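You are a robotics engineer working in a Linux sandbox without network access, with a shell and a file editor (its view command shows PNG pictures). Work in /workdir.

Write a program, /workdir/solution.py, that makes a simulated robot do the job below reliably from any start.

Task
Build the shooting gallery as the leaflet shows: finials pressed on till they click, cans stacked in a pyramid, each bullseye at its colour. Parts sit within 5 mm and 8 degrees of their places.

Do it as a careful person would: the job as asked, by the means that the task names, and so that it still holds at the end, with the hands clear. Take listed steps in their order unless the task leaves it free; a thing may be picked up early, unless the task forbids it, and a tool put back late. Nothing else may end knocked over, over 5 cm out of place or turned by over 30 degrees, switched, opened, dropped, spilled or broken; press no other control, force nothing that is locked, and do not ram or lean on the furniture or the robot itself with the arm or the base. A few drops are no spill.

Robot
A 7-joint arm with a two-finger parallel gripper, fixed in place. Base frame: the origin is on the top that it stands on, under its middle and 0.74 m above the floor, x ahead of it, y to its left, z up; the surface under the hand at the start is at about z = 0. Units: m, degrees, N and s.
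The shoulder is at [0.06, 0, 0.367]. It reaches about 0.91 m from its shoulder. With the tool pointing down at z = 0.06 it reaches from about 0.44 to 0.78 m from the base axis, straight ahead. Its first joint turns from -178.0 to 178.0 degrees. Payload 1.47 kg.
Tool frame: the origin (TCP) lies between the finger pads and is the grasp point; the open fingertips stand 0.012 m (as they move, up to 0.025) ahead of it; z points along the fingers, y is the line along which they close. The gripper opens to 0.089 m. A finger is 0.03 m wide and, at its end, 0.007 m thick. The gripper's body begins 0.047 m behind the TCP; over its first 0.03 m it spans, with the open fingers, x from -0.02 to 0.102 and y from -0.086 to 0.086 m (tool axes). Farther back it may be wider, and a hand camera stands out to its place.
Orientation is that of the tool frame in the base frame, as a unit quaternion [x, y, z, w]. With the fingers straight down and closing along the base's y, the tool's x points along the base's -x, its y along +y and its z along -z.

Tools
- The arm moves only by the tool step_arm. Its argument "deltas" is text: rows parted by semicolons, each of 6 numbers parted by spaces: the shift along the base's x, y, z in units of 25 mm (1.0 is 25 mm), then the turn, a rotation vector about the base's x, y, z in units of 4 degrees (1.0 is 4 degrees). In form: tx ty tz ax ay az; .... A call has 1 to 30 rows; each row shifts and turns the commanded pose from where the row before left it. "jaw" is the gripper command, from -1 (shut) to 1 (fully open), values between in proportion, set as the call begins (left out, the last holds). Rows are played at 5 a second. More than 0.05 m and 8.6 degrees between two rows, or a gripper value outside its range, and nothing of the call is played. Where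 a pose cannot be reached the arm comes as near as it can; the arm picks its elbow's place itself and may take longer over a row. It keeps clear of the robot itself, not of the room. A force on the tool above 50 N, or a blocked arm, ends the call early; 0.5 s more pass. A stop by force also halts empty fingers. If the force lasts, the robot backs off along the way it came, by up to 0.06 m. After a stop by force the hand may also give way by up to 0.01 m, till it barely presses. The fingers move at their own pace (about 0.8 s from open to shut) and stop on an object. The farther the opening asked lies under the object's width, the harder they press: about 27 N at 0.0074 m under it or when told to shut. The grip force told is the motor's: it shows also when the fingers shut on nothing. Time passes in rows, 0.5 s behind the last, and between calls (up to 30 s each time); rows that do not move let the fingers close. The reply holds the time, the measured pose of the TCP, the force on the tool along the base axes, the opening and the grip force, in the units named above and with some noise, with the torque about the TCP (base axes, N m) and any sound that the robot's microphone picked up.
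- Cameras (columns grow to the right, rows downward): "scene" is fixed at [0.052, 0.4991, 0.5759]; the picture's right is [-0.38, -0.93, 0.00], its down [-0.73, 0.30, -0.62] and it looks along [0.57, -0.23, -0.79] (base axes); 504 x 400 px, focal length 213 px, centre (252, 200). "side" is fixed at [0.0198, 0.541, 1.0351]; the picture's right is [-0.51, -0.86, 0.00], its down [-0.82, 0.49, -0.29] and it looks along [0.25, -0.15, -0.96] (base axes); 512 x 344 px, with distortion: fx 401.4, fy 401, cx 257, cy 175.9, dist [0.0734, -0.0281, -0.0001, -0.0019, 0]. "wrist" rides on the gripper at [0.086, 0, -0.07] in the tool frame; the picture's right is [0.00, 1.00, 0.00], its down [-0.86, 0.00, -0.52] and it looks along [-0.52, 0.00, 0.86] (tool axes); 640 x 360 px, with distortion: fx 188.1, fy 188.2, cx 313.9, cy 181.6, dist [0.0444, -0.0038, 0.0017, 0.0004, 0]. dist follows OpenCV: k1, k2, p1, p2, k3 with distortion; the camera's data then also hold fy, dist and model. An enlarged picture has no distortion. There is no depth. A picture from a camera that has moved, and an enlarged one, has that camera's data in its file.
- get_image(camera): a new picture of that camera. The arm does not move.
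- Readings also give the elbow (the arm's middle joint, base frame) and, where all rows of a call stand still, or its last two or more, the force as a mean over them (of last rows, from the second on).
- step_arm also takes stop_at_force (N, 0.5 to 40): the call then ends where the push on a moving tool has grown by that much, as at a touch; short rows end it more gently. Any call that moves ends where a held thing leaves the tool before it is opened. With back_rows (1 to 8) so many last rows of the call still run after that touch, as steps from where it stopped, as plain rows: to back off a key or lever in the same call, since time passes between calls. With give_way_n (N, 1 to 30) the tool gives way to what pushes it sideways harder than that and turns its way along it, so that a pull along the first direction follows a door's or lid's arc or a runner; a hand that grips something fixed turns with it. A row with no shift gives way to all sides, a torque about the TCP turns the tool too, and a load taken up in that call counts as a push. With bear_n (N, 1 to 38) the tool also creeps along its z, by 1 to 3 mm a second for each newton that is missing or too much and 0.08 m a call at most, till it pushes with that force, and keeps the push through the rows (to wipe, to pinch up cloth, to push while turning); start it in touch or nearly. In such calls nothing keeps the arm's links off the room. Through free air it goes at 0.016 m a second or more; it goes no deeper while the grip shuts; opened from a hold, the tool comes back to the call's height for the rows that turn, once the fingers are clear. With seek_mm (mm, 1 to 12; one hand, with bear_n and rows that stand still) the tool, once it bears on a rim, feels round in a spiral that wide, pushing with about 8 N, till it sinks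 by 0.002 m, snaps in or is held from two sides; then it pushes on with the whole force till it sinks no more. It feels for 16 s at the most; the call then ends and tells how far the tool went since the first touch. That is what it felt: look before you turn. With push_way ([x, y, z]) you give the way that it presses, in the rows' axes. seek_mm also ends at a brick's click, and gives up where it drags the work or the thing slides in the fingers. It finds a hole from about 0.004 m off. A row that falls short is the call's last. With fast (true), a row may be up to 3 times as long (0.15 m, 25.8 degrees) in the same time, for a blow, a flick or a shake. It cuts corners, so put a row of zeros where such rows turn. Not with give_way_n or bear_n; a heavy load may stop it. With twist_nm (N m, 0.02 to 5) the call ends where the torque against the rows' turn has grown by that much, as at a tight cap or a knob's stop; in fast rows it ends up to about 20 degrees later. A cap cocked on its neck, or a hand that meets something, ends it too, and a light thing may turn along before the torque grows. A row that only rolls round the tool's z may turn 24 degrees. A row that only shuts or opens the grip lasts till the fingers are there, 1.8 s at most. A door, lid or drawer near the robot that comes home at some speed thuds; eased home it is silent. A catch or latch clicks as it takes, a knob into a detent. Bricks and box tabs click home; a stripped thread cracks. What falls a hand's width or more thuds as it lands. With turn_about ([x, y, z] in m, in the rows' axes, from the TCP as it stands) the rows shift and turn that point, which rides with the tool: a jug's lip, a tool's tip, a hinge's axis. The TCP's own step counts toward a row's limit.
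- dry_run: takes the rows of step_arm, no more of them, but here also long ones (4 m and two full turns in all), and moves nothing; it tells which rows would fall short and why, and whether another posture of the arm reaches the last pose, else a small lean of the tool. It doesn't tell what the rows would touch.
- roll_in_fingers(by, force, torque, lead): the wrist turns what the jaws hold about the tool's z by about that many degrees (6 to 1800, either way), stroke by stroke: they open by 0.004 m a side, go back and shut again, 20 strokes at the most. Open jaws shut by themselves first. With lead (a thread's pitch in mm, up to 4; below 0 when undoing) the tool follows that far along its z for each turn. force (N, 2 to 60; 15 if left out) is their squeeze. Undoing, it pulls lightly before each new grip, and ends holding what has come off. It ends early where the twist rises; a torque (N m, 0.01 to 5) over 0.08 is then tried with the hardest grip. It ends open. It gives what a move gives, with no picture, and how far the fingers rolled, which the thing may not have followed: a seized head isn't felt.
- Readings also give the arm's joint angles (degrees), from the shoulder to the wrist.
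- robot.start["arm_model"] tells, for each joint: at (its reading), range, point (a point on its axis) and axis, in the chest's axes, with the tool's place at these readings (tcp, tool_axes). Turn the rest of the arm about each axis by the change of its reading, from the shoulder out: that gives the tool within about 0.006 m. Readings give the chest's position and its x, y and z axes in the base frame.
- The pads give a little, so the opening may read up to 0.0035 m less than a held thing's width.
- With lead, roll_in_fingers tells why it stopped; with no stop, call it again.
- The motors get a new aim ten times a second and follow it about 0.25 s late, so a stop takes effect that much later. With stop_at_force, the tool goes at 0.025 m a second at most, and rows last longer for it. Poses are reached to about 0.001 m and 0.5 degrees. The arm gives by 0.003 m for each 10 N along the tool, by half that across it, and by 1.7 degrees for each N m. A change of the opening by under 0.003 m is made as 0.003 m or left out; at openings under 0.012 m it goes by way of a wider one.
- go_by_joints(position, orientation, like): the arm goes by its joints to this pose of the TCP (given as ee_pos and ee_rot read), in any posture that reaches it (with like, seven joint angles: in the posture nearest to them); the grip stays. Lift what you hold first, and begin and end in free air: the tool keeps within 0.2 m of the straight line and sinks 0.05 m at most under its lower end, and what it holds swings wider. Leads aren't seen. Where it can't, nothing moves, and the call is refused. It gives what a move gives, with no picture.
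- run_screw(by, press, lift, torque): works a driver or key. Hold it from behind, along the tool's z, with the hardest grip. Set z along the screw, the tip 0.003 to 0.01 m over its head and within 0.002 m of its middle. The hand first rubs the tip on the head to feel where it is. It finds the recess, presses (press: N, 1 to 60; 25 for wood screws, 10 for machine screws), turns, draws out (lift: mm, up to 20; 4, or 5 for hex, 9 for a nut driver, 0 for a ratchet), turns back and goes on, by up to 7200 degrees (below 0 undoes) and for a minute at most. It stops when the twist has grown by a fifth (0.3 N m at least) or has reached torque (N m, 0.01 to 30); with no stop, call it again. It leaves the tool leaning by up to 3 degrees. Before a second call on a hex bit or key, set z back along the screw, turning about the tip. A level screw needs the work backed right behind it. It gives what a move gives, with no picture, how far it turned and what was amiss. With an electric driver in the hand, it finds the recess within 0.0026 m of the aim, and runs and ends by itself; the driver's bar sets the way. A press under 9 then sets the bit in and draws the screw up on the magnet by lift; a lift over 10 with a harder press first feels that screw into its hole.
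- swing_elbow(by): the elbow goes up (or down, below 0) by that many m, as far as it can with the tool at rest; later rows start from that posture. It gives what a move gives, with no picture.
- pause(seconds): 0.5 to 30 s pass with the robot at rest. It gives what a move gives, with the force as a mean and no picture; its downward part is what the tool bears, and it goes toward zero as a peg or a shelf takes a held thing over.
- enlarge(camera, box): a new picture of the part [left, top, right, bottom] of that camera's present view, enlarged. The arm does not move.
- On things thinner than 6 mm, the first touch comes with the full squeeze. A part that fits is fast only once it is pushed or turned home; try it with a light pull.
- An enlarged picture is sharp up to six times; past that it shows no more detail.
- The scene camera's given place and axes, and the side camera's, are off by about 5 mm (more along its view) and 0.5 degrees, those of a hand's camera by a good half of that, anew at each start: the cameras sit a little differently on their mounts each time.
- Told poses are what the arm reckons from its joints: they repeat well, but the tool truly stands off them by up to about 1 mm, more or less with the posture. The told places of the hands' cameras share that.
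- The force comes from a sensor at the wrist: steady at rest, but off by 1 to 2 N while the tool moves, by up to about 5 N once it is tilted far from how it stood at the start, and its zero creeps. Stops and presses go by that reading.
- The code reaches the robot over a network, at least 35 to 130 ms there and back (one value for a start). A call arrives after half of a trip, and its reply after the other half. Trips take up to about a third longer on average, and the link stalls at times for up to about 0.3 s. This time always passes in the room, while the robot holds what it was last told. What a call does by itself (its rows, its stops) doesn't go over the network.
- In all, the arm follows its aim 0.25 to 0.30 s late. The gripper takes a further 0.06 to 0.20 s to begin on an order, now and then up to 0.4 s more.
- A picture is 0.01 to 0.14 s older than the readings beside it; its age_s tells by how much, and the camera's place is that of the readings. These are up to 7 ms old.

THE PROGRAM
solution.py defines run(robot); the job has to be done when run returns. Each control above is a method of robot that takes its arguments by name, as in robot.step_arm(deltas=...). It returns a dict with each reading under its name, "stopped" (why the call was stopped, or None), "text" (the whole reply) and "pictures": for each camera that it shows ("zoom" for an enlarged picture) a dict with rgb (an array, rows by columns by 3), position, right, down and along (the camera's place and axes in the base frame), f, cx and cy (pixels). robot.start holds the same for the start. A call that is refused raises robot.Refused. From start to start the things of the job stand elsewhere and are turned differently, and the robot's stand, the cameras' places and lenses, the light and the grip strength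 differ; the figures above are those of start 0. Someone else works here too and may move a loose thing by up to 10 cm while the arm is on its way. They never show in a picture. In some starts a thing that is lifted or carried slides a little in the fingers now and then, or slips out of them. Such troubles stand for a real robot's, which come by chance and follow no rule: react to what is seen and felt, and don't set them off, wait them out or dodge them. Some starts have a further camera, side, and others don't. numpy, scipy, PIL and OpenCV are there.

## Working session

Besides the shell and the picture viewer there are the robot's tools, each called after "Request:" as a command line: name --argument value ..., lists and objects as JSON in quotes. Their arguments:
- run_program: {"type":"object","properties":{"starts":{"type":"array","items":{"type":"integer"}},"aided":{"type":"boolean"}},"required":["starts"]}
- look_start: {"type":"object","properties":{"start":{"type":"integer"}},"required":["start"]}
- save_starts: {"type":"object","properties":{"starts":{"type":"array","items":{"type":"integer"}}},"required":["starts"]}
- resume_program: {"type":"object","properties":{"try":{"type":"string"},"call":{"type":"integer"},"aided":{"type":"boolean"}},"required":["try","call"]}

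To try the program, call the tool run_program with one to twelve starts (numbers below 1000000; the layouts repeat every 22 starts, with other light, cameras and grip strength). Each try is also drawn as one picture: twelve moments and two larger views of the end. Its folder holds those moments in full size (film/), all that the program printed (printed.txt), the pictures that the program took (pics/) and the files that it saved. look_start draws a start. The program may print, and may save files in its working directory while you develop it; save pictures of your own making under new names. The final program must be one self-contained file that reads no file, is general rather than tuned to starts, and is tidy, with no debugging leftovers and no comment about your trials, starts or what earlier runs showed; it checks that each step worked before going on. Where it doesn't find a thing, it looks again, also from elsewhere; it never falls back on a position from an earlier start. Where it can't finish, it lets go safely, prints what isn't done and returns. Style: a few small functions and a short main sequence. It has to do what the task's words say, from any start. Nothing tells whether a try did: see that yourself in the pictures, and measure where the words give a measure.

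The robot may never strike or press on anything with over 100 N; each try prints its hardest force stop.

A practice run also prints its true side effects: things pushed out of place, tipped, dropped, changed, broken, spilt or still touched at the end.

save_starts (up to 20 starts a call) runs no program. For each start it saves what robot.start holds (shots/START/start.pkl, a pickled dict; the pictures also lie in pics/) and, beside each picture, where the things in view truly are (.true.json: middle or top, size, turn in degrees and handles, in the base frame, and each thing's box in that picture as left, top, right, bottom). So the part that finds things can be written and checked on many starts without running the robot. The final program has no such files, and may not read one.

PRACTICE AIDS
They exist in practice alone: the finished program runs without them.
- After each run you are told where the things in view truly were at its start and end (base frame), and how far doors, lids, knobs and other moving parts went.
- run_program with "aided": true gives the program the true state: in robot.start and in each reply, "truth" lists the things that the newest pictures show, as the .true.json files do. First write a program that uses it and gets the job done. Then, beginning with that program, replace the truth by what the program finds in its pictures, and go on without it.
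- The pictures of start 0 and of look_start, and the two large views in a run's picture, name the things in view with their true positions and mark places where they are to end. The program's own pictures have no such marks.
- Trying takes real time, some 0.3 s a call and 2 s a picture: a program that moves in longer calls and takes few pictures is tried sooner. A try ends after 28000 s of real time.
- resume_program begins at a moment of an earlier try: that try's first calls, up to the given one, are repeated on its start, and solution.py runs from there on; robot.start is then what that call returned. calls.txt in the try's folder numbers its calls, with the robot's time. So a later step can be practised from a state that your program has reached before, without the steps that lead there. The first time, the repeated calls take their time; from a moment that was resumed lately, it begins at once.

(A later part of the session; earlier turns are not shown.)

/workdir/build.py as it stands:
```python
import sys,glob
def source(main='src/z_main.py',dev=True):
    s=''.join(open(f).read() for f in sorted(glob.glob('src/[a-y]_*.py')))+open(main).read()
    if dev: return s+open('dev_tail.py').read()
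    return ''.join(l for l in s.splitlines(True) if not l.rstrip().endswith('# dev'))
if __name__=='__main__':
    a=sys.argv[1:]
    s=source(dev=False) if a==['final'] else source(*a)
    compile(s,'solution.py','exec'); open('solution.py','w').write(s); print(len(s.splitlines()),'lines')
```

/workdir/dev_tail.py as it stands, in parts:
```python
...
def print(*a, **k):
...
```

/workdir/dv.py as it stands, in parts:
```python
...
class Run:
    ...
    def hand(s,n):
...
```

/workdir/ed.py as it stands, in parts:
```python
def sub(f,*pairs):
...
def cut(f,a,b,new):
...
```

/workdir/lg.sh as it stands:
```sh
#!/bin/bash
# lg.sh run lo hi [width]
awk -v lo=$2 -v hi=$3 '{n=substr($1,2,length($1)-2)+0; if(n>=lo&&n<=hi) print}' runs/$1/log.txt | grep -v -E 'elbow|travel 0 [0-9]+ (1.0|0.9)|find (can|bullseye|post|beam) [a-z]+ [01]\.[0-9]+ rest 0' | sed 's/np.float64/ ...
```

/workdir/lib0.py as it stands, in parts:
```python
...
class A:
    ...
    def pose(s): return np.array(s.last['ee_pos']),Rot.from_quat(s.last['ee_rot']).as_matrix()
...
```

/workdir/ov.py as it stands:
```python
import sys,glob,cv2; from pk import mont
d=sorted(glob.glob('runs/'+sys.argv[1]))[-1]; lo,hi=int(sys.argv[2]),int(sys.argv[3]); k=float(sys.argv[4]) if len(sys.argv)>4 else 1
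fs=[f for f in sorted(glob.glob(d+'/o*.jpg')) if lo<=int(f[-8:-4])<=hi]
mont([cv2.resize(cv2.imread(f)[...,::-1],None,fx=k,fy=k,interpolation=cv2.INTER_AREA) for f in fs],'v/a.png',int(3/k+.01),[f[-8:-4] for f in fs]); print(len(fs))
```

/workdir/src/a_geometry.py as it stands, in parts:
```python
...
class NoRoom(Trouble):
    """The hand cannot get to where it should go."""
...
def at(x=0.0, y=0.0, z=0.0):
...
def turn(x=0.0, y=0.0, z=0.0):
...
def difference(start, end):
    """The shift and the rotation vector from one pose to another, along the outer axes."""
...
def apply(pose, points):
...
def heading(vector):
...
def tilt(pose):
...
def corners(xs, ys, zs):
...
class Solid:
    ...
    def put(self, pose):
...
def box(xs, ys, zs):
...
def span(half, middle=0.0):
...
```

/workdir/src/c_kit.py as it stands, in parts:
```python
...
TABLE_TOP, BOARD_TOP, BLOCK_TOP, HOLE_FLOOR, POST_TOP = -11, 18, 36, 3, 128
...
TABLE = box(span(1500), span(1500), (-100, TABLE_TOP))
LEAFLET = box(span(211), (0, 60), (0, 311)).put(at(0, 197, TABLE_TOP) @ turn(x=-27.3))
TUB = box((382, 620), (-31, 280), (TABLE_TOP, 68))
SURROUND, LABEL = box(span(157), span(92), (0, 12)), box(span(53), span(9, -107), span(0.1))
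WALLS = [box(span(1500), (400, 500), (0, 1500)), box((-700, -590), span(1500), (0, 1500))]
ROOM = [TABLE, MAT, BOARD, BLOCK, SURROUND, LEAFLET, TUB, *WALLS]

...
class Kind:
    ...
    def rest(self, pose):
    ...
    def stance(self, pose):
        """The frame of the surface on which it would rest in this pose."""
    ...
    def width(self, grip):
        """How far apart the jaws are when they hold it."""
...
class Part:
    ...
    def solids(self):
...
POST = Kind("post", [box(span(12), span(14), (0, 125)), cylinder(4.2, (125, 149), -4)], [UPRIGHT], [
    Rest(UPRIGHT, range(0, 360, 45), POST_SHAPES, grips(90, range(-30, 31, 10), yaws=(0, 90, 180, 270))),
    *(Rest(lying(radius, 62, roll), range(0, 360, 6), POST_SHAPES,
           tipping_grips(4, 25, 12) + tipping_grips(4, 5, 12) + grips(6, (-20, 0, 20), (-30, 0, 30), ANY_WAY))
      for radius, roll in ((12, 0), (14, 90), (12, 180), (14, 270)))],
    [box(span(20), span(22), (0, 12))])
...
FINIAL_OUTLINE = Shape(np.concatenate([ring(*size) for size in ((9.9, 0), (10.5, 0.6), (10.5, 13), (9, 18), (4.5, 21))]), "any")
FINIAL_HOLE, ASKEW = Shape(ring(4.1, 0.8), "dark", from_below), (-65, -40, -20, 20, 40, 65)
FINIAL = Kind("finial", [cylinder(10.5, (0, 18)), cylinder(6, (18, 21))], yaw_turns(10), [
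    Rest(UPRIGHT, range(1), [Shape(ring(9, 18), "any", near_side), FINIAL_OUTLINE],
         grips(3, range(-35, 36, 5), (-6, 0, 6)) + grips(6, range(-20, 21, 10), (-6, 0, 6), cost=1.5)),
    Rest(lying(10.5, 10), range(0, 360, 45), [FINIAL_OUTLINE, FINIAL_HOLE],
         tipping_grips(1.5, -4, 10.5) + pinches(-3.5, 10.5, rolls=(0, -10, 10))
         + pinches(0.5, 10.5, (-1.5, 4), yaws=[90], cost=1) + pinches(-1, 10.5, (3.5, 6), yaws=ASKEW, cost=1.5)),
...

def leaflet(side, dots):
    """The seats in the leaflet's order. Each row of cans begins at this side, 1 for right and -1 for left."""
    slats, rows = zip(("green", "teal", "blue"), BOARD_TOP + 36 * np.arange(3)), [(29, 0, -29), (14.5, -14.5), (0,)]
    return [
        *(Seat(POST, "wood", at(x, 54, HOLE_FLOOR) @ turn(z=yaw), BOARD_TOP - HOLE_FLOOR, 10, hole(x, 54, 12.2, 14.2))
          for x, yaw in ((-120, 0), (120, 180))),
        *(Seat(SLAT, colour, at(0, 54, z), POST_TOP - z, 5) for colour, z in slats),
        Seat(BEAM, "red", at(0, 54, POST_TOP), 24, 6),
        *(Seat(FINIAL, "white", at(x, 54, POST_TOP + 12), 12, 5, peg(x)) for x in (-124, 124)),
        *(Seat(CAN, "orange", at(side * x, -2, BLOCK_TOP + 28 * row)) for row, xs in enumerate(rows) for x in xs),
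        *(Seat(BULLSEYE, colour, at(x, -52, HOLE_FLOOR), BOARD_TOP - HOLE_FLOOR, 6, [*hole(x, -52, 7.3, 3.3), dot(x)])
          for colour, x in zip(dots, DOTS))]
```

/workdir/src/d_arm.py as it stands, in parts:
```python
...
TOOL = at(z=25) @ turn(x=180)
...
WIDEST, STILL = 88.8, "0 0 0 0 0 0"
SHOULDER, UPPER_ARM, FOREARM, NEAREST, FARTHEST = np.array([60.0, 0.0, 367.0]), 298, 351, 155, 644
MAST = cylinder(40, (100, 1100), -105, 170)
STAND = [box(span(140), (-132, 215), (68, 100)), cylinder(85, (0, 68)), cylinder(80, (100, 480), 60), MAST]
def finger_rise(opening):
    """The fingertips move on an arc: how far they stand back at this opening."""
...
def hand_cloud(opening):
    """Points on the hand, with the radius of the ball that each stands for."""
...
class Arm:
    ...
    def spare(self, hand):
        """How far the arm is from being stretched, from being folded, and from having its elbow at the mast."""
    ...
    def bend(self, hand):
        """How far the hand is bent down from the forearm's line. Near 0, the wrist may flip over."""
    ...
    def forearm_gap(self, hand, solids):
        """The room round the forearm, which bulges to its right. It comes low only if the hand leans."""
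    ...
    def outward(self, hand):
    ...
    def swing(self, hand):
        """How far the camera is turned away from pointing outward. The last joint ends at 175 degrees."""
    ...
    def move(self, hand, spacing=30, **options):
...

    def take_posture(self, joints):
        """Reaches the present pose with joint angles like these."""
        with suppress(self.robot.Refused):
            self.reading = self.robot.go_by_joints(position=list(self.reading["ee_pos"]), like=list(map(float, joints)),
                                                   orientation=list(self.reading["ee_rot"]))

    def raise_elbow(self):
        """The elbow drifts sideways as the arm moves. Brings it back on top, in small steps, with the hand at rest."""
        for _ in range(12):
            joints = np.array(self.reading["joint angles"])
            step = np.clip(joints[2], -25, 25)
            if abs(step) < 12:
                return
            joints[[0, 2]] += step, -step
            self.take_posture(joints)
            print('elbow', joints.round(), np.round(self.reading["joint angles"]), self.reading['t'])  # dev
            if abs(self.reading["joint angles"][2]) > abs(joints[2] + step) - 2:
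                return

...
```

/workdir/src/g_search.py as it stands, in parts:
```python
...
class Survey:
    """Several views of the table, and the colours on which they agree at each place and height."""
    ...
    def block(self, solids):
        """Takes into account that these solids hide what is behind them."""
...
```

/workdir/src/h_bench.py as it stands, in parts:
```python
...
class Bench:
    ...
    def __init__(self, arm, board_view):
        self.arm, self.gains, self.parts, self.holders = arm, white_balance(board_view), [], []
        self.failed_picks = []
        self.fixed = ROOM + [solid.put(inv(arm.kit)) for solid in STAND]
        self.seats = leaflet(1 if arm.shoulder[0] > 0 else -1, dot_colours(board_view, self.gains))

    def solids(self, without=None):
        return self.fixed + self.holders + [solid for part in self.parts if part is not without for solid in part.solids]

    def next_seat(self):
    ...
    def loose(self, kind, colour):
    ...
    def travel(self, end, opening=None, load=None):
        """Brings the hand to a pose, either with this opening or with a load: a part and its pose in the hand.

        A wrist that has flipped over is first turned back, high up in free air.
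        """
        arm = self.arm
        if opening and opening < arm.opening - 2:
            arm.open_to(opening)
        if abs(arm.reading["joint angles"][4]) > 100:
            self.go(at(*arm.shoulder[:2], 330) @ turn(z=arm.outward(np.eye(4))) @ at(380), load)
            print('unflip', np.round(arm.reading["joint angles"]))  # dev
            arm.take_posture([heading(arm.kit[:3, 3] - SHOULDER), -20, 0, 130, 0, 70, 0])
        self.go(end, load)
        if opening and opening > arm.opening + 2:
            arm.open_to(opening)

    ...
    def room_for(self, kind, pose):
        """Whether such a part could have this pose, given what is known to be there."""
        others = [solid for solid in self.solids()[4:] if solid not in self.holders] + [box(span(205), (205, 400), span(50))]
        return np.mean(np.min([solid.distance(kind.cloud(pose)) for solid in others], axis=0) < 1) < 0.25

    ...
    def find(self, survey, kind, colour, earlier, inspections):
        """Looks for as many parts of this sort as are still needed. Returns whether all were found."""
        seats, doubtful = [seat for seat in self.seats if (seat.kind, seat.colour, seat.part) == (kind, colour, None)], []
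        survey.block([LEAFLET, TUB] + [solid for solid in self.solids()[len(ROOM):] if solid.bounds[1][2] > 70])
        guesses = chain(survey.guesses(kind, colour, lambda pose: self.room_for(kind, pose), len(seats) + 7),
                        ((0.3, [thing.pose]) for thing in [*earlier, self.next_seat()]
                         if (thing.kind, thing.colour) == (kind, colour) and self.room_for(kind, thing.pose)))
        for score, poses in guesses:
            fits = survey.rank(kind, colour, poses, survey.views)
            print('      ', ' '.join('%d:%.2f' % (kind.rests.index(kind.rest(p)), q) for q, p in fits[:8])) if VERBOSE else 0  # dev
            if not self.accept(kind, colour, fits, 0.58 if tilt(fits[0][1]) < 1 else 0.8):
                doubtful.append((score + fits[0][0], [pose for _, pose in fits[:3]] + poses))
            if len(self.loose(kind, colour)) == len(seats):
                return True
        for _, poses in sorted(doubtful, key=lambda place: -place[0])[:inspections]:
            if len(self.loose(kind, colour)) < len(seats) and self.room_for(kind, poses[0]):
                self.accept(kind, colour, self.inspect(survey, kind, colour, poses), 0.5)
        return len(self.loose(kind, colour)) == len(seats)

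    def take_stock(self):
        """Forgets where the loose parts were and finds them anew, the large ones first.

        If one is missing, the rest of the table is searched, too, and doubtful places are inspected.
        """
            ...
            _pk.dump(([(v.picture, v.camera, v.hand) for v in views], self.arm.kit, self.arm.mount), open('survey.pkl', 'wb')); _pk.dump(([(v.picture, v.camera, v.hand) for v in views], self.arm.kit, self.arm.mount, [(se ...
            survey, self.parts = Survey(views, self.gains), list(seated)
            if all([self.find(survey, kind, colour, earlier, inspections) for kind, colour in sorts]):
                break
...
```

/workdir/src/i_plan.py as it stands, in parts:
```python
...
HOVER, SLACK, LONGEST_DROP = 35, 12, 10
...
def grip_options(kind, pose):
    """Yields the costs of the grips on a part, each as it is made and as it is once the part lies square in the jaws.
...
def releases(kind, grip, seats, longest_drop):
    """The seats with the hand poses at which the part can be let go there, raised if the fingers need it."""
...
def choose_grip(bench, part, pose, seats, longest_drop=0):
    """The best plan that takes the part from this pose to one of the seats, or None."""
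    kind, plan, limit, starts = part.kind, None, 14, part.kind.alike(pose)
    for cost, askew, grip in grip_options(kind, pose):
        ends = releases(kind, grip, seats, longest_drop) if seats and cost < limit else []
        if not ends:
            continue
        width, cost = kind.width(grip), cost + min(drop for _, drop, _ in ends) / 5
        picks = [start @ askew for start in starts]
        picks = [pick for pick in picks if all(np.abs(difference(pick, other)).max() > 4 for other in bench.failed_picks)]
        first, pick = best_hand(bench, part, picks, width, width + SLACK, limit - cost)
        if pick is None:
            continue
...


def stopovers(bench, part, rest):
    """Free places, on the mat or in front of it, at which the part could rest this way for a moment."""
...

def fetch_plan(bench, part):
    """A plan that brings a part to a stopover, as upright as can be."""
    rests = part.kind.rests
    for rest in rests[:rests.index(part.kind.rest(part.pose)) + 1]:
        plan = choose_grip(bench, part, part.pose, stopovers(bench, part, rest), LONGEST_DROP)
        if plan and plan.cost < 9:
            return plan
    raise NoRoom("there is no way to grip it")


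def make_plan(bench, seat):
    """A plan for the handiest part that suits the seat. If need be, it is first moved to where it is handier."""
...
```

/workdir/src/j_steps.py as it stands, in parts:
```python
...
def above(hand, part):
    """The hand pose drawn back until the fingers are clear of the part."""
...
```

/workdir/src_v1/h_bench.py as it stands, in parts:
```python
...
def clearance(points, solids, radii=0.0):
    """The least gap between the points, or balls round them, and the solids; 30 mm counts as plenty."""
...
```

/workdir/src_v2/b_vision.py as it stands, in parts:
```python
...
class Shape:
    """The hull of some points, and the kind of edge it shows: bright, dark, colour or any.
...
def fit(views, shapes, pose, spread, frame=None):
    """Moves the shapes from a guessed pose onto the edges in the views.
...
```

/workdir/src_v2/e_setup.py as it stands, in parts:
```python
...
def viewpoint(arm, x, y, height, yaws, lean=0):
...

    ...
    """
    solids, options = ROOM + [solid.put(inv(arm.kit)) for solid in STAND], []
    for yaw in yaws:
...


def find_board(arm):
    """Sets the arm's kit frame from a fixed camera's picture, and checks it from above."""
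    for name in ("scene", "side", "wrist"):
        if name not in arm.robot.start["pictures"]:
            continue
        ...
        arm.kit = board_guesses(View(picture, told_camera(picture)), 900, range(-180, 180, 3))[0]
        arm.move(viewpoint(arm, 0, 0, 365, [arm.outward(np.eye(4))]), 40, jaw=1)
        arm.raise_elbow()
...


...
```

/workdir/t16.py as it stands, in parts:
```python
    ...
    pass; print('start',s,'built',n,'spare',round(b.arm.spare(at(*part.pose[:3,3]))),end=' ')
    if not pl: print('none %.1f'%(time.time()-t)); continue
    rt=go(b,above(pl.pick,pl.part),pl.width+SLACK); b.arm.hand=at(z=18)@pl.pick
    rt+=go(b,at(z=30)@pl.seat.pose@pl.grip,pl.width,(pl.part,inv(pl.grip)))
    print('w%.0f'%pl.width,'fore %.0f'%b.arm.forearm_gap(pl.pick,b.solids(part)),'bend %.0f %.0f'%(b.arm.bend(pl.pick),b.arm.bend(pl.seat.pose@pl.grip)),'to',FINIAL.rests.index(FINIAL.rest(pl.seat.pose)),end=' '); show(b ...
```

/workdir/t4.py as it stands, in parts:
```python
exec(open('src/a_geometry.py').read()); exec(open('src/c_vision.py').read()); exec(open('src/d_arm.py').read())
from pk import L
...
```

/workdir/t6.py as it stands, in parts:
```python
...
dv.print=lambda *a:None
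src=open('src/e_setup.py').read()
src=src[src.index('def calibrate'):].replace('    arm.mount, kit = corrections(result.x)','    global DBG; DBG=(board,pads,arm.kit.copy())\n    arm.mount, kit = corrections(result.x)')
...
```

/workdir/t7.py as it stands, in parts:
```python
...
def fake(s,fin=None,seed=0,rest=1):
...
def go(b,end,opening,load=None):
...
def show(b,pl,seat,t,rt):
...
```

View /workdir/v/a.png

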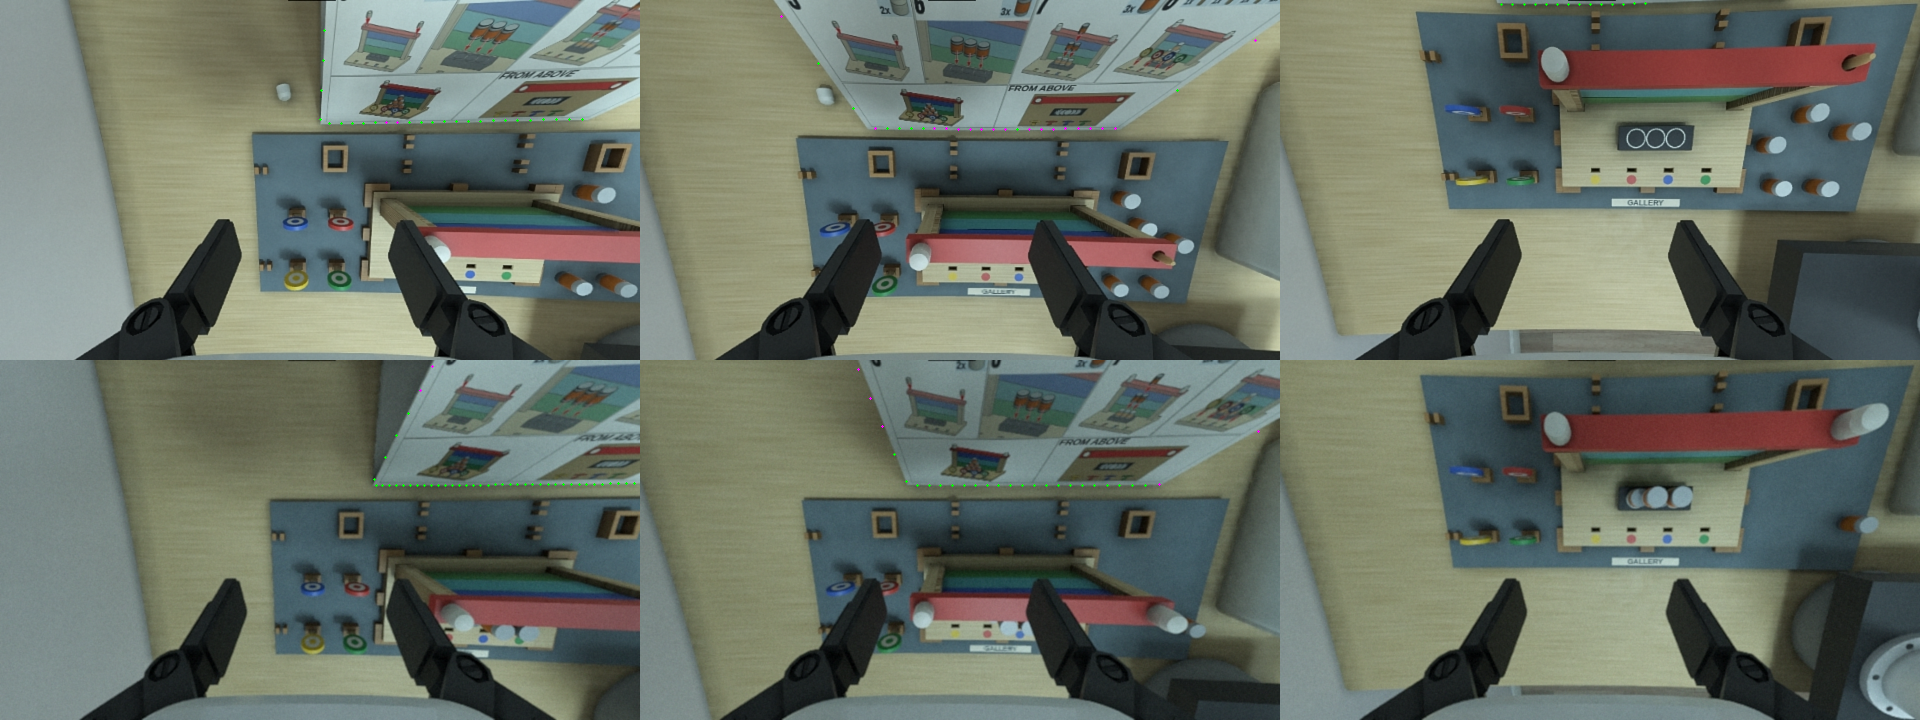

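```bash
cd /workdir; ./lg.sh 021_start30 160 216; grep -h -E "in hand" runs/021_start3[045]/log.txt runs/020_start27/log.txt | awk '{gsub(/[\[\]]/," "); m=0; for(i=4;i<=9;i++) if($i>2||$i<-2) m=1; if(m) print}' | cut -c1-110
```

```text
[164] sight slat [-0. -0.01 0.04 0.17 -0.05 -0.04] 1.0 [] 0
[164] RESULT slat teal [-0. -0.01 0.04 0.17 -0.05 -0.04]
[164] plan slat blue rest 0 cost 0.7 grip [-20. 0. 5.5 0. 0. 180. ] pick [-20. 162. 5.] yaw 180 tilt 0 roll 0 162 seat
[171] sight slat [-0.2 0.04 0.32 -0. -0. 0.03] 0.97 [] 0
[178] closed 5.9 [0.53 0.33 0.25] [0.3, -0.7, -0.6] [0.0, -0.03, 0.02] 26.6
[179] lifted 5.9 [-0.2, 0.1, -1.3] [-0.01, -0.04, 0.01]
[183] in hand [ 0.1 -0.26 -0.67 0.06 0.04 0.17] [0.52, 0.57, 0.59]
[187] lined up [-1.04 0.57 -0.18 0.04 0.29 0.15]
[188] lowered [-3.67 1.24 31.01 0.3 0.31 0.26] [1.5, 0.1, -0.5] [0.02, -0.15, 0.08] 5.9 True
[191] in hand [ 0. 0.02 -0.2 -0.01 0.03 -0.04] [0.62, 0.63, 0.7]
[195] lined up [ 0.34 -0.5 -0.37 -0.1 0. 0.22]
[196] lowered [-4.34 -0.08 22.18 -0.16 0.15 0.11] [2.5, 2.6, -1.5] [0.12, -0.16, 0.03] 5.9 True
[199] in hand [ 0.92 0.19 -15.77 -0.09 -0.75 -0.09] [0.58, 0.86, 0.84]
[203] lined up [ 0.27 -0.35 -0.09 0.35 0.26 -0.13]
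[204] lowered [ 0.1 0.43 15.69 0.01 0.03 -0.13] [-0.4, -0.2, 0.7] [0.07, -0.09, 0.01] 5.9 True
[207] in hand [-0.11 0.09 -2.82 -0. -0.06 0.01] [0.78, 0.82, 0.79]
[210] lined up [ 0.09 -0.17 -0.22 0.11 -0.07 -0.12]
[211] lowered [ 0.75 -0.26 12.86 0.01 -0.03 -0.12] [-0.5, -0.2, 0.2] [0.04, -0.04, 0.02] 5.9 True
[214] in hand [ 2.94 -0.23 0.04 0.04 -6.07 -0.11] [0.78, 0.88, 0.84]
 199  in hand    0.92   0.19 -15.77  -0.09  -0.75  -0.09   0.58, 0.86, 0.84 
 207  in hand  -0.11  0.09 -2.82 -0.   -0.06  0.01   0.78, 0.82, 0.79 
 214  in hand   2.94 -0.23  0.04  0.04 -6.07 -0.11   0.78, 0.88, 0.84 
 352  in hand  -0.09 -0.27 -4.58  4.7  -0.02  0.01   0.79, 0.93, 0.88 
 492  in hand  -0.14 -0.11  0.05 -0.01 -3.17  0.11   0.65, 0.75, 0.78 
 512  in hand   2.12 -0.27  0.03 -0.88 -4.    0.     0.74, 0.82, 0.82 
 462  in hand  -1.32  0.72 -2.11  1.34  2.71  0.     0.76, 0.98, 0.98 
 432  in hand   0.18 -1.25 -4.82  0.01  0.    0.     0.83, 0.72, 0.85 
 518  in hand  -0.03 -0.01 -2.52 -0.07  0.02  0.     0.96, 0.95, 0.95 
 391  in hand   0.37  0.32 -0.51  1.98 -2.41  0.01   0.63, 0.79, 0.78 
```

```bash
cd /workdir; python3 ov.py '021_start30' 181 223 0.6; python3 - <<'E'
from dv import *
r=Run('runs/021_start30')
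for n in range(184,212):
    name,kw,rep=r.log[n-1]
    if name=='step_arm': print(n,len(kw['deltas'].split(';')),kw.get('stop_at_force'),difference(np.eye(4),r.hand(n)).round(1)[:3],rep.get('wrist_force'),np.round(rep.get('joint angles')),rep['t'],(rep.get('stopped') or '')[:18])
E
```

```text
12
184 4 10 [-21.7  55.2 142.1] [2.6, 0.4, 3.3] [  5.  14.   1. 126.  -1.  40. -38.] 331.6 
185 2 None [-20.9  54.5 141.7] [3.7, 0.8, 4.2] [  5.  14.   2. 126.  -0.  40. -38.] 332.6 
186 2 None [-20.7  54.4 140.9] [5.1, 2.1, 5.0] [  5.  14.   2. 126.  -0.  39. -38.] 333.6 
187 2 None [-20.6  54.8 139.8] [5.2, 2.4, 5.3] [  4.  14.   2. 126.  -0.  39. -39.] 334.6 
188 11 5 [-23.2  55.4 127. ] [1.5, 0.1, -0.5] [  5.  16.   2. 126.  -1.  37. -38.] 336.2 stopped in row 5: 
189 5 None [-19.4  53.3 164. ] [1.3, 0.9, -0.7] [  4.  12.   2. 125.   0.  44. -39.] 337.8 
192 4 10 [-21.9  54.7 143.2] [3.7, 2.9, 3.0] [  5.  15.   2. 125.  -1.  41. -38.] 340.1 
193 2 None [-20.3  54.  139.7] [3.8, 3.6, 2.9] [  5.  14.   2. 126.  -1.  39. -38.] 341.1 
194 2 None [-19.4  54.6 139.9] [4.0, 3.7, 2.5] [  4.  14.   2. 126.  -0.  39. -39.] 342.1 
195 2 None [-19.2  53.7 139.7] [3.7, 3.5, 1.0] [  4.  14.   2. 126.  -1.  40. -38.] 343.1 
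196 11 5 [-23.9  54.2 118.3] [2.5, 2.6, -1.5] [  4.  18.   2. 126.  -0.  36. -38.] 344.9 stopped in row 7: 
197 6 None [-18.5  54.5 164.6] [0.0, 0.3, -0.9] [  4.  12.   2. 125.  -0.  44. -38.] 346.7 
200 2 10 [-18.3  53.8 156.5] [0.4, 0.3, -0.8] [  4.  12.   2. 127.  -0.  40. -39.] 348.4 
201 2 None [-19.5  53.7 155.6] [-0.1, 0.2, -1.0] [  4.  12.   2. 126.   0.  41. -40.] 349.4 
202 2 None [-18.9  55.  156.2] [0.1, 0.1, -1.2] [  4.  12.   2. 126.  -0.  41. -38.] 350.4 
203 2 None [-18.6  53.5 156.1] [0.1, -0.1, -0.8] [  4.  12.   2. 127.  -0.  40. -39.] 351.4 
204 11 5 [-18.8  54.4 127.8] [-0.4, -0.2, 0.7] [  4.  16.   2. 127.   0.  37. -39.] 353.6 stopped in row 8: 
205 7 None [-20.5  53.8 179.6] [0.0, 0.1, -1.0] [  4.  10.   2. 125.   0.  45. -39.] 355.5 
208 4 10 [-20.8  54.  159.1] [0.0, -0.1, -0.9] [  4.  12.   2. 126.  -0.  42. -39.] 357.7 
209 2 None [-21.6  53.6 159.3] [0.0, -0.1, -0.8] [  4.  12.   2. 126.   1.  41. -40.] 358.7 
210 2 None [-21.1  53.7 158.7] [0.0, 0.0, -1.1] [  4.  12.   2. 126.  -0.  42. -39.] 359.7 
211 11 5 [-20.4  53.7 127.8] [-0.5, -0.2, 0.2] [  4.  16.   2. 127.  -0.  37. -39.] 361.9 stopped in row 8: 
```

View /workdir/v/a.png

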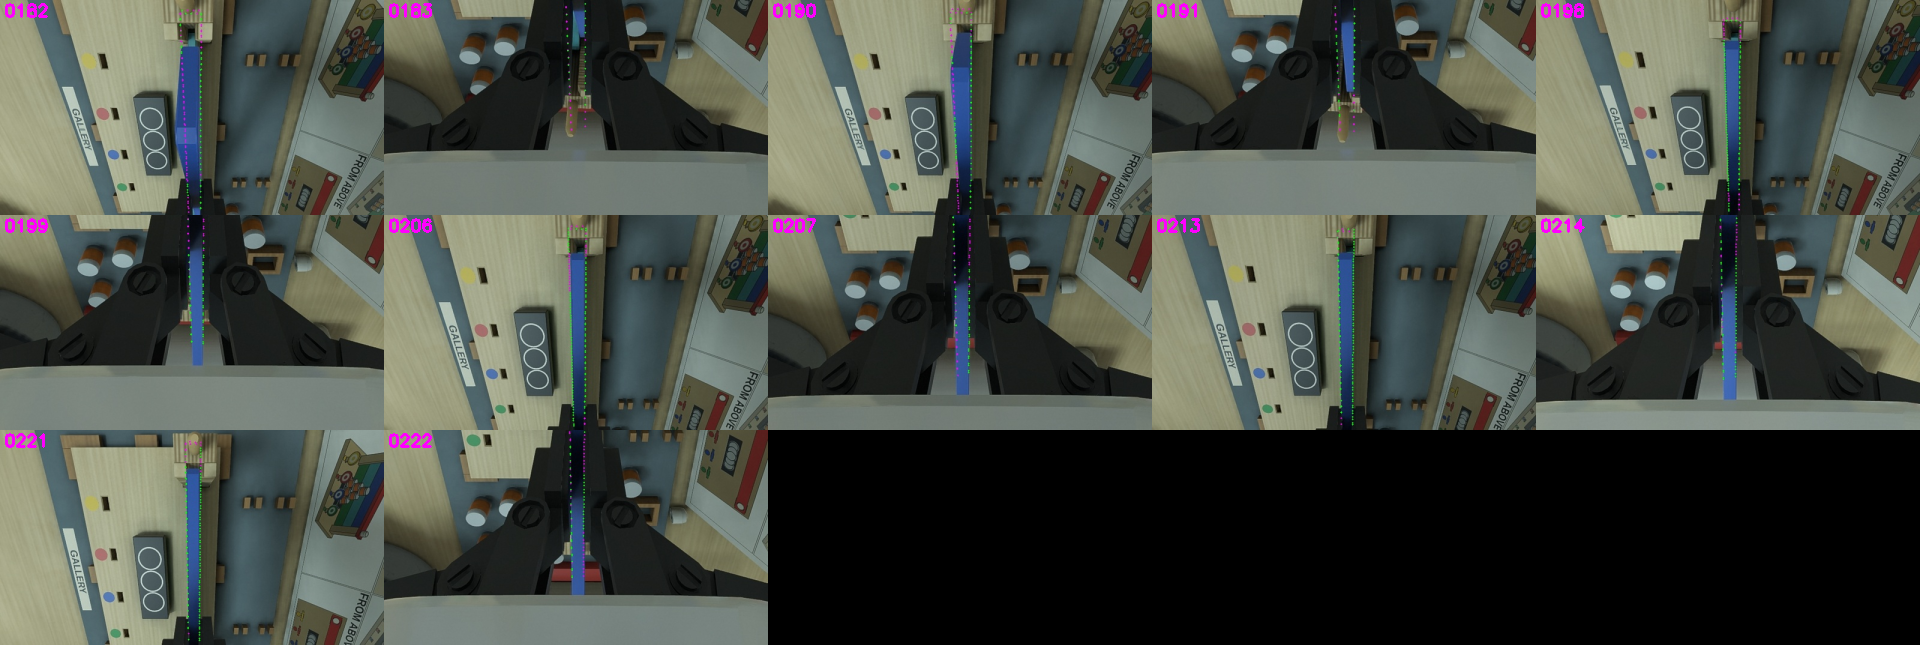

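```bash
cd /workdir; rm -rf src_v3; cp -r src src_v3; cat ed.py; python3 - <<'E'
from ed import *
cut('d_arm.py','    def take_posture(self, joints):','    def raise_elbow(self):','''    def take_posture(self, hand, joints):
        """Goes by the joints to a pose close by, with joint angles like these."""
        tool = self.kit @ hand @ TOOL
        with suppress(self.robot.Refused):
            self.reading = self.robot.go_by_joints(position=(tool[:3, 3] / 1000).tolist(), like=list(map(float, joints)),
                                                   orientation=Rotation.from_matrix(tool[:3, :3]).as_quat().tolist())

    def untwist(self):
        """Turns the camera outward, with the elbow on top and the wrist in mid-range. This takes free air."""
        hand = at(*self.hand[:3, 3]) @ turn(z=self.outward(self.hand))
        self.take_posture(hand, [heading(self.kit @ hand[:, 0]), -10, 0, 125, 0, 60, 0])
        print('untwisted', np.round(self.reading["joint angles"]), self.reading['t'])  # dev

''')
sub('d_arm.py','self.take_posture(joints)','self.take_posture(self.hand, joints)')
sub('h_bench.py','''            print('unflip', np.round(arm.reading["joint angles"]))  # dev
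            arm.take_posture([heading(arm.kit[:3, 3] - SHOULDER), -20, 0, 130, 0, 70, 0])
''','''            arm.untwist()
''')
sub('e_setup.py','''    for name in ("scene", "side", "wrist"):
''','''    arm.move(at(z=max(340 - arm.hand[2, 3], 0)) @ arm.hand, jaw=1)
    arm.untwist()
    for name in ("scene", "side", "wrist"):
''','''[arm.outward(np.eye(4))]), 40, jaw=1)''','''[arm.outward(np.eye(4))]), 40)''',
'ROOM + [solid.put(inv(arm.kit)) for solid in STAND], []','ROOM + LEAFLET + [solid.put(inv(arm.kit)) for solid in STAND], []')
sub('c_kit.py','''LEAFLET = box(span(211), (0, 60), (0, 311)).put(at(0, 197, TABLE_TOP) @ turn(x=-27.3))
''','''SHEET = at(0, 198, TABLE_TOP) @ turn(x=-27.3)
LEAFLET = [box(span(211), (0, 60), (0, 311)).put(SHEET), box(span(211), (232, 400), (TABLE_TOP, 50))]
LEAFLET_OUTLINE = Shape(apply(SHEET, corners(span(211), [0], [0, 311])), "any")
''','SURROUND, LEAFLET, TUB, *WALLS]','SURROUND, TUB, *WALLS]',
'''(-65, -40, -20, 20, 40, 65)''','''(-65, -40, -25, -12, 12, 25, 40, 65)''',
'''          for x, yaw in ((-120, 0), (120, 180))),''','''          for x, yaw in ((120, 180), (-120, 0))[::side]),''',
'''Each row of cans begins at this side''','''The posts and each row of cans begin at this side''')
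sub('h_bench.py','''        self.failed_picks = []
''','''        self.failed_picks, self.leaflet = [], LEAFLET
''','''        return self.fixed + self.holders + [solid for part in self.parts if part is not without for solid in part.solids]
''','''        parts = [solid for part in self.parts if part is not without for solid in part.solids]
        return self.fixed + self.leaflet + self.holders + parts
''',''' if solid not in self.holders] + [box(span(205), (205, 400), span(50))]''',''' if solid not in self.holders]''',
'survey.block([LEAFLET, TUB] + [','survey.block([TUB] + [',
'''            survey, self.parts = Survey(views, self.gains), list(seated)
''','''            shift, _ = fit(views[1::2], [LEAFLET_OUTLINE], np.eye(4), [25, 6, 0, 0, 0, 1.5], at(0, 198))
            print('leaflet', difference(at(0, 198), shift @ at(0, 198)), _)  # dev
            survey, self.parts, self.leaflet = Survey(views, self.gains), list(seated), [solid.put(shift) for solid in LEAFLET]
''')
sub('c_kit.py','def leaflet(side, dots):','def building_order(side, dots):')
sub('h_bench.py','self.seats = leaflet(','self.seats = building_order(')
E
cat > t19.py <<'E'
from t7 import *
for s,fin,sh in ((11,(-294,239,-80),(-24,-3)),(4,(-348,239,-75),(0,0))):
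  for mode in ('left->right','left->left'):
    b=fake(s,[fin],rest=1); part=b.parts[-1]; b.leaflet=[o.put(at(*sh)) for o in LEAFLET]
    seat=b.seats[0 if mode=='left->right' else 1]
    seat.part=min(b.loose(POST,'wood'),key=lambda p:p.pose[0,3]); seat.part.pose=seat.pose
    so=b.solids(part)[4:]; out=[]
    for cost,askew,grip in grip_options(FINIAL,part.pose):
        w=FINIAL.width(grip); h=part.pose@askew
        sp=min(b.arm.spare(at(z=r)@h) for r in (0,60))
        if sp<-15 or abs(b.arm.swing(h))>158: continue
        P,R=hand_cloud(round(w+SLACK))
        g=[clearance(apply(h,P),ROOM[:4],R),b.arm.forearm_gap(h,so),min(clearance(apply(h,P)+[0,0,r],so,R) for r in (0,12,25,45,70,110))]
        out.append((round(min(g),1),round(sp,1),round(cost,1),round(tilt(h)),round(heading(h[:,0])),round(b.arm.swing(h)),np.round(g,1),round(w)))
    print(s,mode,len(out))
    for o in sorted(out,key=lambda o:-min(o[0],o[1]+0.0))[:5]: print('  ',o)
E
python3 t19.py | sed 's/np.float64//g'
```

```text
def sub(f,*pairs):
    s=open('src/'+f).read()
    for a,b in zip(pairs[::2],pairs[1::2]):
        assert s.count(a)==1,(f,s.count(a),a)
        s=s.replace(a,b)
    open('src/'+f,'w').write(s)
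def cut(f,a,b,new):
    s=open('src/'+f).read(); i=s.index(a); j=s.index(b,i+1) if b else len(s)
    open('src/'+f,'w').write(s[:i]+new+s[j:])
11 left->right 303
   ((0.3), (3.0), 5.0, 60, 112, 45, array([ 5.2, 30. ,  0.3]), 24)
   ((-0.6), (3.3), 4.7, 60, 112, 45, array([ 0.8, 30. , -0.6]), 24)
   ((-1.7), (1.3), 4.2, 60, 112, 45, array([-0.4, 30. , -1.7]), 24)
   ((-1.8), (1.0), 4.5, 60, 112, 45, array([ 3.9, 30. , -1.8]), 24)
   ((-1.5), (-2.0), 4.5, 50, 112, 43, array([ 1.4, 30. , -1.5]), 24)
11 left->left 303
   ((-7.2), (-10.8), 3.8, 40, -68, -138, array([-1.6, -7.2, -3.1]), 24)
   ((-7.2), (-10.8), 3.8, 40, 112, 42, array([-1.6, -7.2, -3.1]), 24)
   ((-9.0), (-11.4), 3.3, 41, -88, -118, array([-5.8, -9. , -0.9]), 21)
   ((-9.0), (-11.4), 3.3, 41, 92, 62, array([-5.8, -9. , -1.3]), 21)
   ((-12.1), (-10.2), 3.7, 40, -68, -138, array([ -7.4, -12.1,  -3.9]), 24)
4 left->right 300
   ((5.4), (11.5), 4.8, 50, 130, 20, array([ 5.4, 30. , 10.2]), 27)
   ((5.4), (13.1), 4.8, 50, 145, 0, array([ 5.4, 30. , 19.7]), 28)
   ((3.8), (9.2), 4.3, 50, 130, 20, array([ 3.8, 30. ,  8.3]), 27)
   ((3.8), (10.8), 4.3, 50, 145, 0, array([ 3.8, 30. , 19.8]), 28)
   ((5.6), (3.3), 4.5, 40, 145, 0, array([ 5.6, 30. , 27.5]), 28)
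4 left->left 300
   ((5.6), (3.3), 4.5, 40, 145, 0, array([ 5.6, 14.3, 27.5]), 28)
   ((2.4), (2.5), 4.2, 40, 130, 19, array([ 2.4, 11.4, 21.8]), 27)
   ((2.4), (6.0), 4.2, 40, 145, 0, array([ 2.4,  9.5, 24.4]), 28)
   ((3.7), (1.2), 4.0, 40, 145, 0, array([ 3.7, 14.6, 27.7]), 28)
   ((0.5), (0.5), 3.7, 40, 130, 19, array([ 0.5,  8.8, 19.9]), 27)
```

```bash
cd /workdir; cat > t20.py <<'E'
from t7 import *
from scipy.optimize import differential_evolution
b=fake(11,[(-294,239,-80)],rest=1); part=b.parts[-1]; b.leaflet=[o.put(at(-24,-3)) for o in LEAFLET]
seat=b.seats[0]; seat.part=min(b.loose(POST,'wood'),key=lambda p:p.pose[0,3]); seat.part.pose=seat.pose
so=b.solids(part)[4:]; st=FINIAL.stance(part.pose); rest=FINIAL.rests[1]
def ev(p,flip,slack):
    yaw,roll,lean,spot,depth=p
    tips=at(-1,0,10.5)@turn(x=roll)@turn(z=yaw)@turn(y=lean)@at(-spot,0,-depth)@turn(z=flip)
    w=FINIAL.width(inv(rest.pose)@tips); h=st@tips@at(z=-finger_rise(w))
    P,R=hand_cloud(round(w+slack)); sp=b.arm.spare(h)
    gs=[min(clearance(apply(h,P)+[0,0,r],[o],R) for r in (0,25,70)) for o in so] if flip is not None and FULL else [min(clearance(apply(h,P)+[0,0,r],so,R) for r in (0,25,70))]
    return [clearance(apply(h,P),ROOM[:4],R)+3,b.arm.forearm_gap(h,so),min(gs),sp+2,158-abs(b.arm.swing(h))],h,w,so[np.argmin(gs)]
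for flip in (0,180):
  for rolls in ((-0.01,0.01),(-15,15)):
    FULL=False
    r=differential_evolution(lambda p:-min(ev(p,flip,12)[0]),[(-90,90),rolls,(-80,80),(-11,11),(3.5,8)],maxiter=25,popsize=10,seed=1,polish=False)
    FULL=True
    g,h,w,o=ev(r.x,flip,12); print(flip,r.x.round(1),np.round(g,1),'tilt',round(tilt(h)),'head',round(heading(h[:,0])),'w',round(w),o.pose[:3,3].round())
E
time python3 t20.py
```

```text
0 [11.2  0.  51.8 10.5  3.5] [-1.1 30.  -0.7 -0.7 22.6] tilt 52 head -69 w 24 [-24. 293. 113.]
0 [10.7 -0.1 50.8  7.2  3.5] [-1.6 30.  -0.2 -1.4 23.3] tilt 51 head -69 w 24 [-24. 293. 113.]
180 [10.1  0.  61.5 10.6  3.6] [  7.2  30.    2.4   2.4 110.4] tilt 62 head 110 w 24 [-24. 293. 113.]
180 [ 9.5 -1.1 60.6  9.7  3.6] [  6.5  30.    2.2   2.3 108. ] tilt 61 head 108 w 24 [-24. 293. 113.]
real	0m12.154s
user	0m12.303s
sys	0m0.044s
```

```bash
cd /workdir; python3 - <<'E'
from ed import *
sub('c_kit.py','(-65, -40, -25, -12, 12, 25, 40, 65)','[side * yaw for yaw in (4, 8, 12, 20, 40, 65) for side in (-1, 1)]',
'LEAFLET = [box(span(211), (0, 60), (0, 311)).put(SHEET), box(span(211), (232, 400), (TABLE_TOP, 50))]','LEAFLET = [box(span(210), (0, 60), (0, 311)).put(SHEET), box(span(210), (232, 400), (TABLE_TOP, 50))]')
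sub('d_arm.py','155, 644','155, 647')
cut('i_plan.py','    for cost, askew, grip in grip_options(kind, pose):','        first, pick = best_hand','''    for cost, askew, grip in grip_options(kind, pose):
        picks = [start @ askew for start in starts] if seats and cost < limit else []
        ends = releases(kind, grip, seats, longest_drop) if any(bench.arm.spare(pick) >= 0 for pick in picks) else []
        if not ends:
            continue
        width, cost = kind.width(grip), cost + min(drop for _, drop, _ in ends) / 5
        picks = [pick for pick in picks if all(np.abs(difference(pick, other)).max() > 4 for other in bench.failed_picks)]
''')
cut('i_plan.py','def fetch_plan','def make_plan','''def fetch_plan(bench, part):
    """A plan that brings a part to a stopover, as upright as can be done with ease."""
    rests = part.kind.rests[:part.kind.rests.index(part.kind.rest(part.pose)) + 1]
    plans = [plan for rest in rests if (plan := choose_grip(bench, part, part.pose, stopovers(bench, part, rest), LONGEST_DROP))]
    if not plans:
        raise NoRoom("there is no way to grip it")
    return min(plans, key=lambda plan: max(plan.cost, 9))


''')
E
cat > t19.py <<'E'
from t7 import *
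r=np.random.default_rng(0)
for s,fin,sh in ((11,(-294,239,-80),(-24,-3)),)*5+((4,(-348,239,-75),(0,0)),):
    fin=np.array(fin)+r.normal(0,1,3)*[1,1,2]; sh=np.array(sh)+r.normal(0,1,2)
    b=fake(s,[fin],rest=1); part=b.parts[-1]; b.leaflet=[o.put(at(*sh)) for o in LEAFLET]
    seat=b.seats[0]
    seat.part=min(b.loose(POST,'wood'),key=lambda p:p.pose[0,3]); seat.part.pose=seat.pose
    t=time.time(); pl=None
    with suppress(NoRoom): pl=fetch_plan(b,part)
    print('start',s,fin.round(1),sh.round(1),end=' ')
    if not pl: print('none %.1f'%(time.time()-t)); continue
    rt=go(b,above(pl.pick,pl.part),pl.width+SLACK); b.arm.hand=at(z=18)@pl.pick
    rt+=go(b,at(z=30)@pl.seat.pose@pl.grip,pl.width,(pl.part,inv(pl.grip)))
    print('w%.0f'%pl.width,'fore %.0f'%b.arm.forearm_gap(pl.pick,b.solids(part)),'bend %.0f %.0f'%(b.arm.bend(pl.pick),b.arm.bend(pl.seat.pose@pl.grip)),'to',FINIAL.rests.index(FINIAL.rest(pl.seat.pose)),end=' '); show(b,pl,b.seats[6],t,rt)
E
python3 t19.py
```

```text
start 11 [-293.9  238.9  -78.7] [-23.9  -3.5] w23 fore 30 bend 12 -4 to 1 finial white r 1 c11.9 | pick [-297.  248.    7.] yaw 109 tilt 60 st 2 gap 2.8 | place [-290.  130.   10.] yaw -172 tilt 60 gap 17.6 1.3s 
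start 11 [-293.6  240.3  -78.1] [-24.7  -4.3] none 1.1
start 11 [-294.6  239.   -84.7] [-24.2  -4.2] none 1.1
start 11 [-294.7  238.5  -80.6] [-23.6  -2. ] w24 fore 30 bend 9 0 to 1 finial white r 1 c11.7 | pick [-298.  247.    7.] yaw 111 tilt 60 st 5 gap 2.6 | place [-290.  130.   10.] yaw -168 tilt 60 gap 16.8 1.3s 
start 11 [-294.1  240.4  -81.3] [-23.6  -2.1] w24 fore 30 bend 10 0 to 1 finial white r 1 c13.1 | pick [-297.  249.    7.] yaw 111 tilt 60 st 3 gap 1.4 | place [-290.  130.   10.] yaw -168 tilt 60 gap 16.8 1.3s 
start 4 [-347.9  238.3  -76.8] [-0.5  0.2] w28 fore 30 bend 22 40 to 1 finial white r 1 c5.7 | pick [-354.  243.    1.] yaw 143 tilt 40 st 9 gap 23.3 | place [-213. -168.   -0.] yaw 85 tilt 40 gap 30 1.3s 
```

```bash
cd /workdir; cat > t20.py <<'E'
from t7 import *
from scipy.optimize import differential_evolution
b=fake(11,[(-294,239,-80)],rest=1); part=b.parts[-1]; b.leaflet=[o.put(at(-24,-3)) for o in LEAFLET]
seat=b.seats[0]; seat.part=min(b.loose(POST,'wood'),key=lambda p:p.pose[0,3]); seat.part.pose=seat.pose
so=b.solids(part)[4:]; st=FINIAL.stance(part.pose); rest=FINIAL.rests[1]
def ev(p,flip,slack,x):
    yaw,twist,lean,spot,depth=p
    tips=at(x,0,10.5)@turn(z=yaw)@turn(y=lean)@turn(z=twist)@at(-spot,0,-depth)@turn(z=flip)
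    w=FINIAL.width(inv(rest.pose)@tips); h=st@tips@at(z=-finger_rise(w))
    P,R=hand_cloud(round(w+slack)); sp=b.arm.spare(h)
    gs=min(clearance(apply(h,P)+[0,0,r],so,R) for r in (0,25))
    return [clearance(apply(h,P),ROOM[:4],R)*3+3,b.arm.forearm_gap(h,so),gs,sp+1,158-abs(b.arm.swing(h))],h,w
for flip,slack,x,tw,sp in ((180,12,-1,0.01,11),(180,12,-1,40,11),(180,8,-1,0.01,11),(180,12,1.5,0.01,11),(180,12,-1,0.01,14),(0,12,-1,40,11)):
    r=differential_evolution(lambda p:-min(ev(p,flip,slack,x)[0]),[(-30,60),(-tw,tw),(20,80),(-sp,sp),(3.5,8)],maxiter=60,popsize=12,seed=1,polish=False)
    g,h,w=ev(r.x,flip,slack,x); print(flip,slack,x,r.x.round(1),np.round(g,1),'tilt',round(tilt(h)),'head',round(heading(h[:,0])),'w',round(w),'roll',round(np.degrees(h[2,1])))
E
time python3 t20.py
```

```text
180 12 -1 [ 9.4  0.  62.1 11.   3.5] [ 13.5  30.    3.2   3.2 109.4] tilt 62 head 109 w 24 roll 0
180 12 -1 [ 9.2 -3.1 62.3 10.8  3.5] [  9.3  30.    3.4   3.4 102.4] tilt 62 head 102 w 23 roll 3
180 8 -1 [ 9.4  0.  61.9 10.9  3.5] [ 14.1  30.    3.3   3.3 109.5] tilt 62 head 109 w 24 roll 0
180 12 1.5 [ 9.7  0.  60.1 11.   3.6] [ 18.4  30.    4.7   4.7 109.9] tilt 60 head 110 w 24 roll 0
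180 12 -1 [ 9.3  0.  63.1 13.8  3.5] [ 14.9  30.    3.4   3.4 109.3] tilt 63 head 109 w 24 roll 0
0 12 -1 [31.8 32.4 35.4 11.   3.5] [-3.8 30.  -3.8 -3.8 -1.6] tilt 35 head -10 w 27 roll 18
real	0m34.948s
user	0m35.034s
sys	0m0.060s
```

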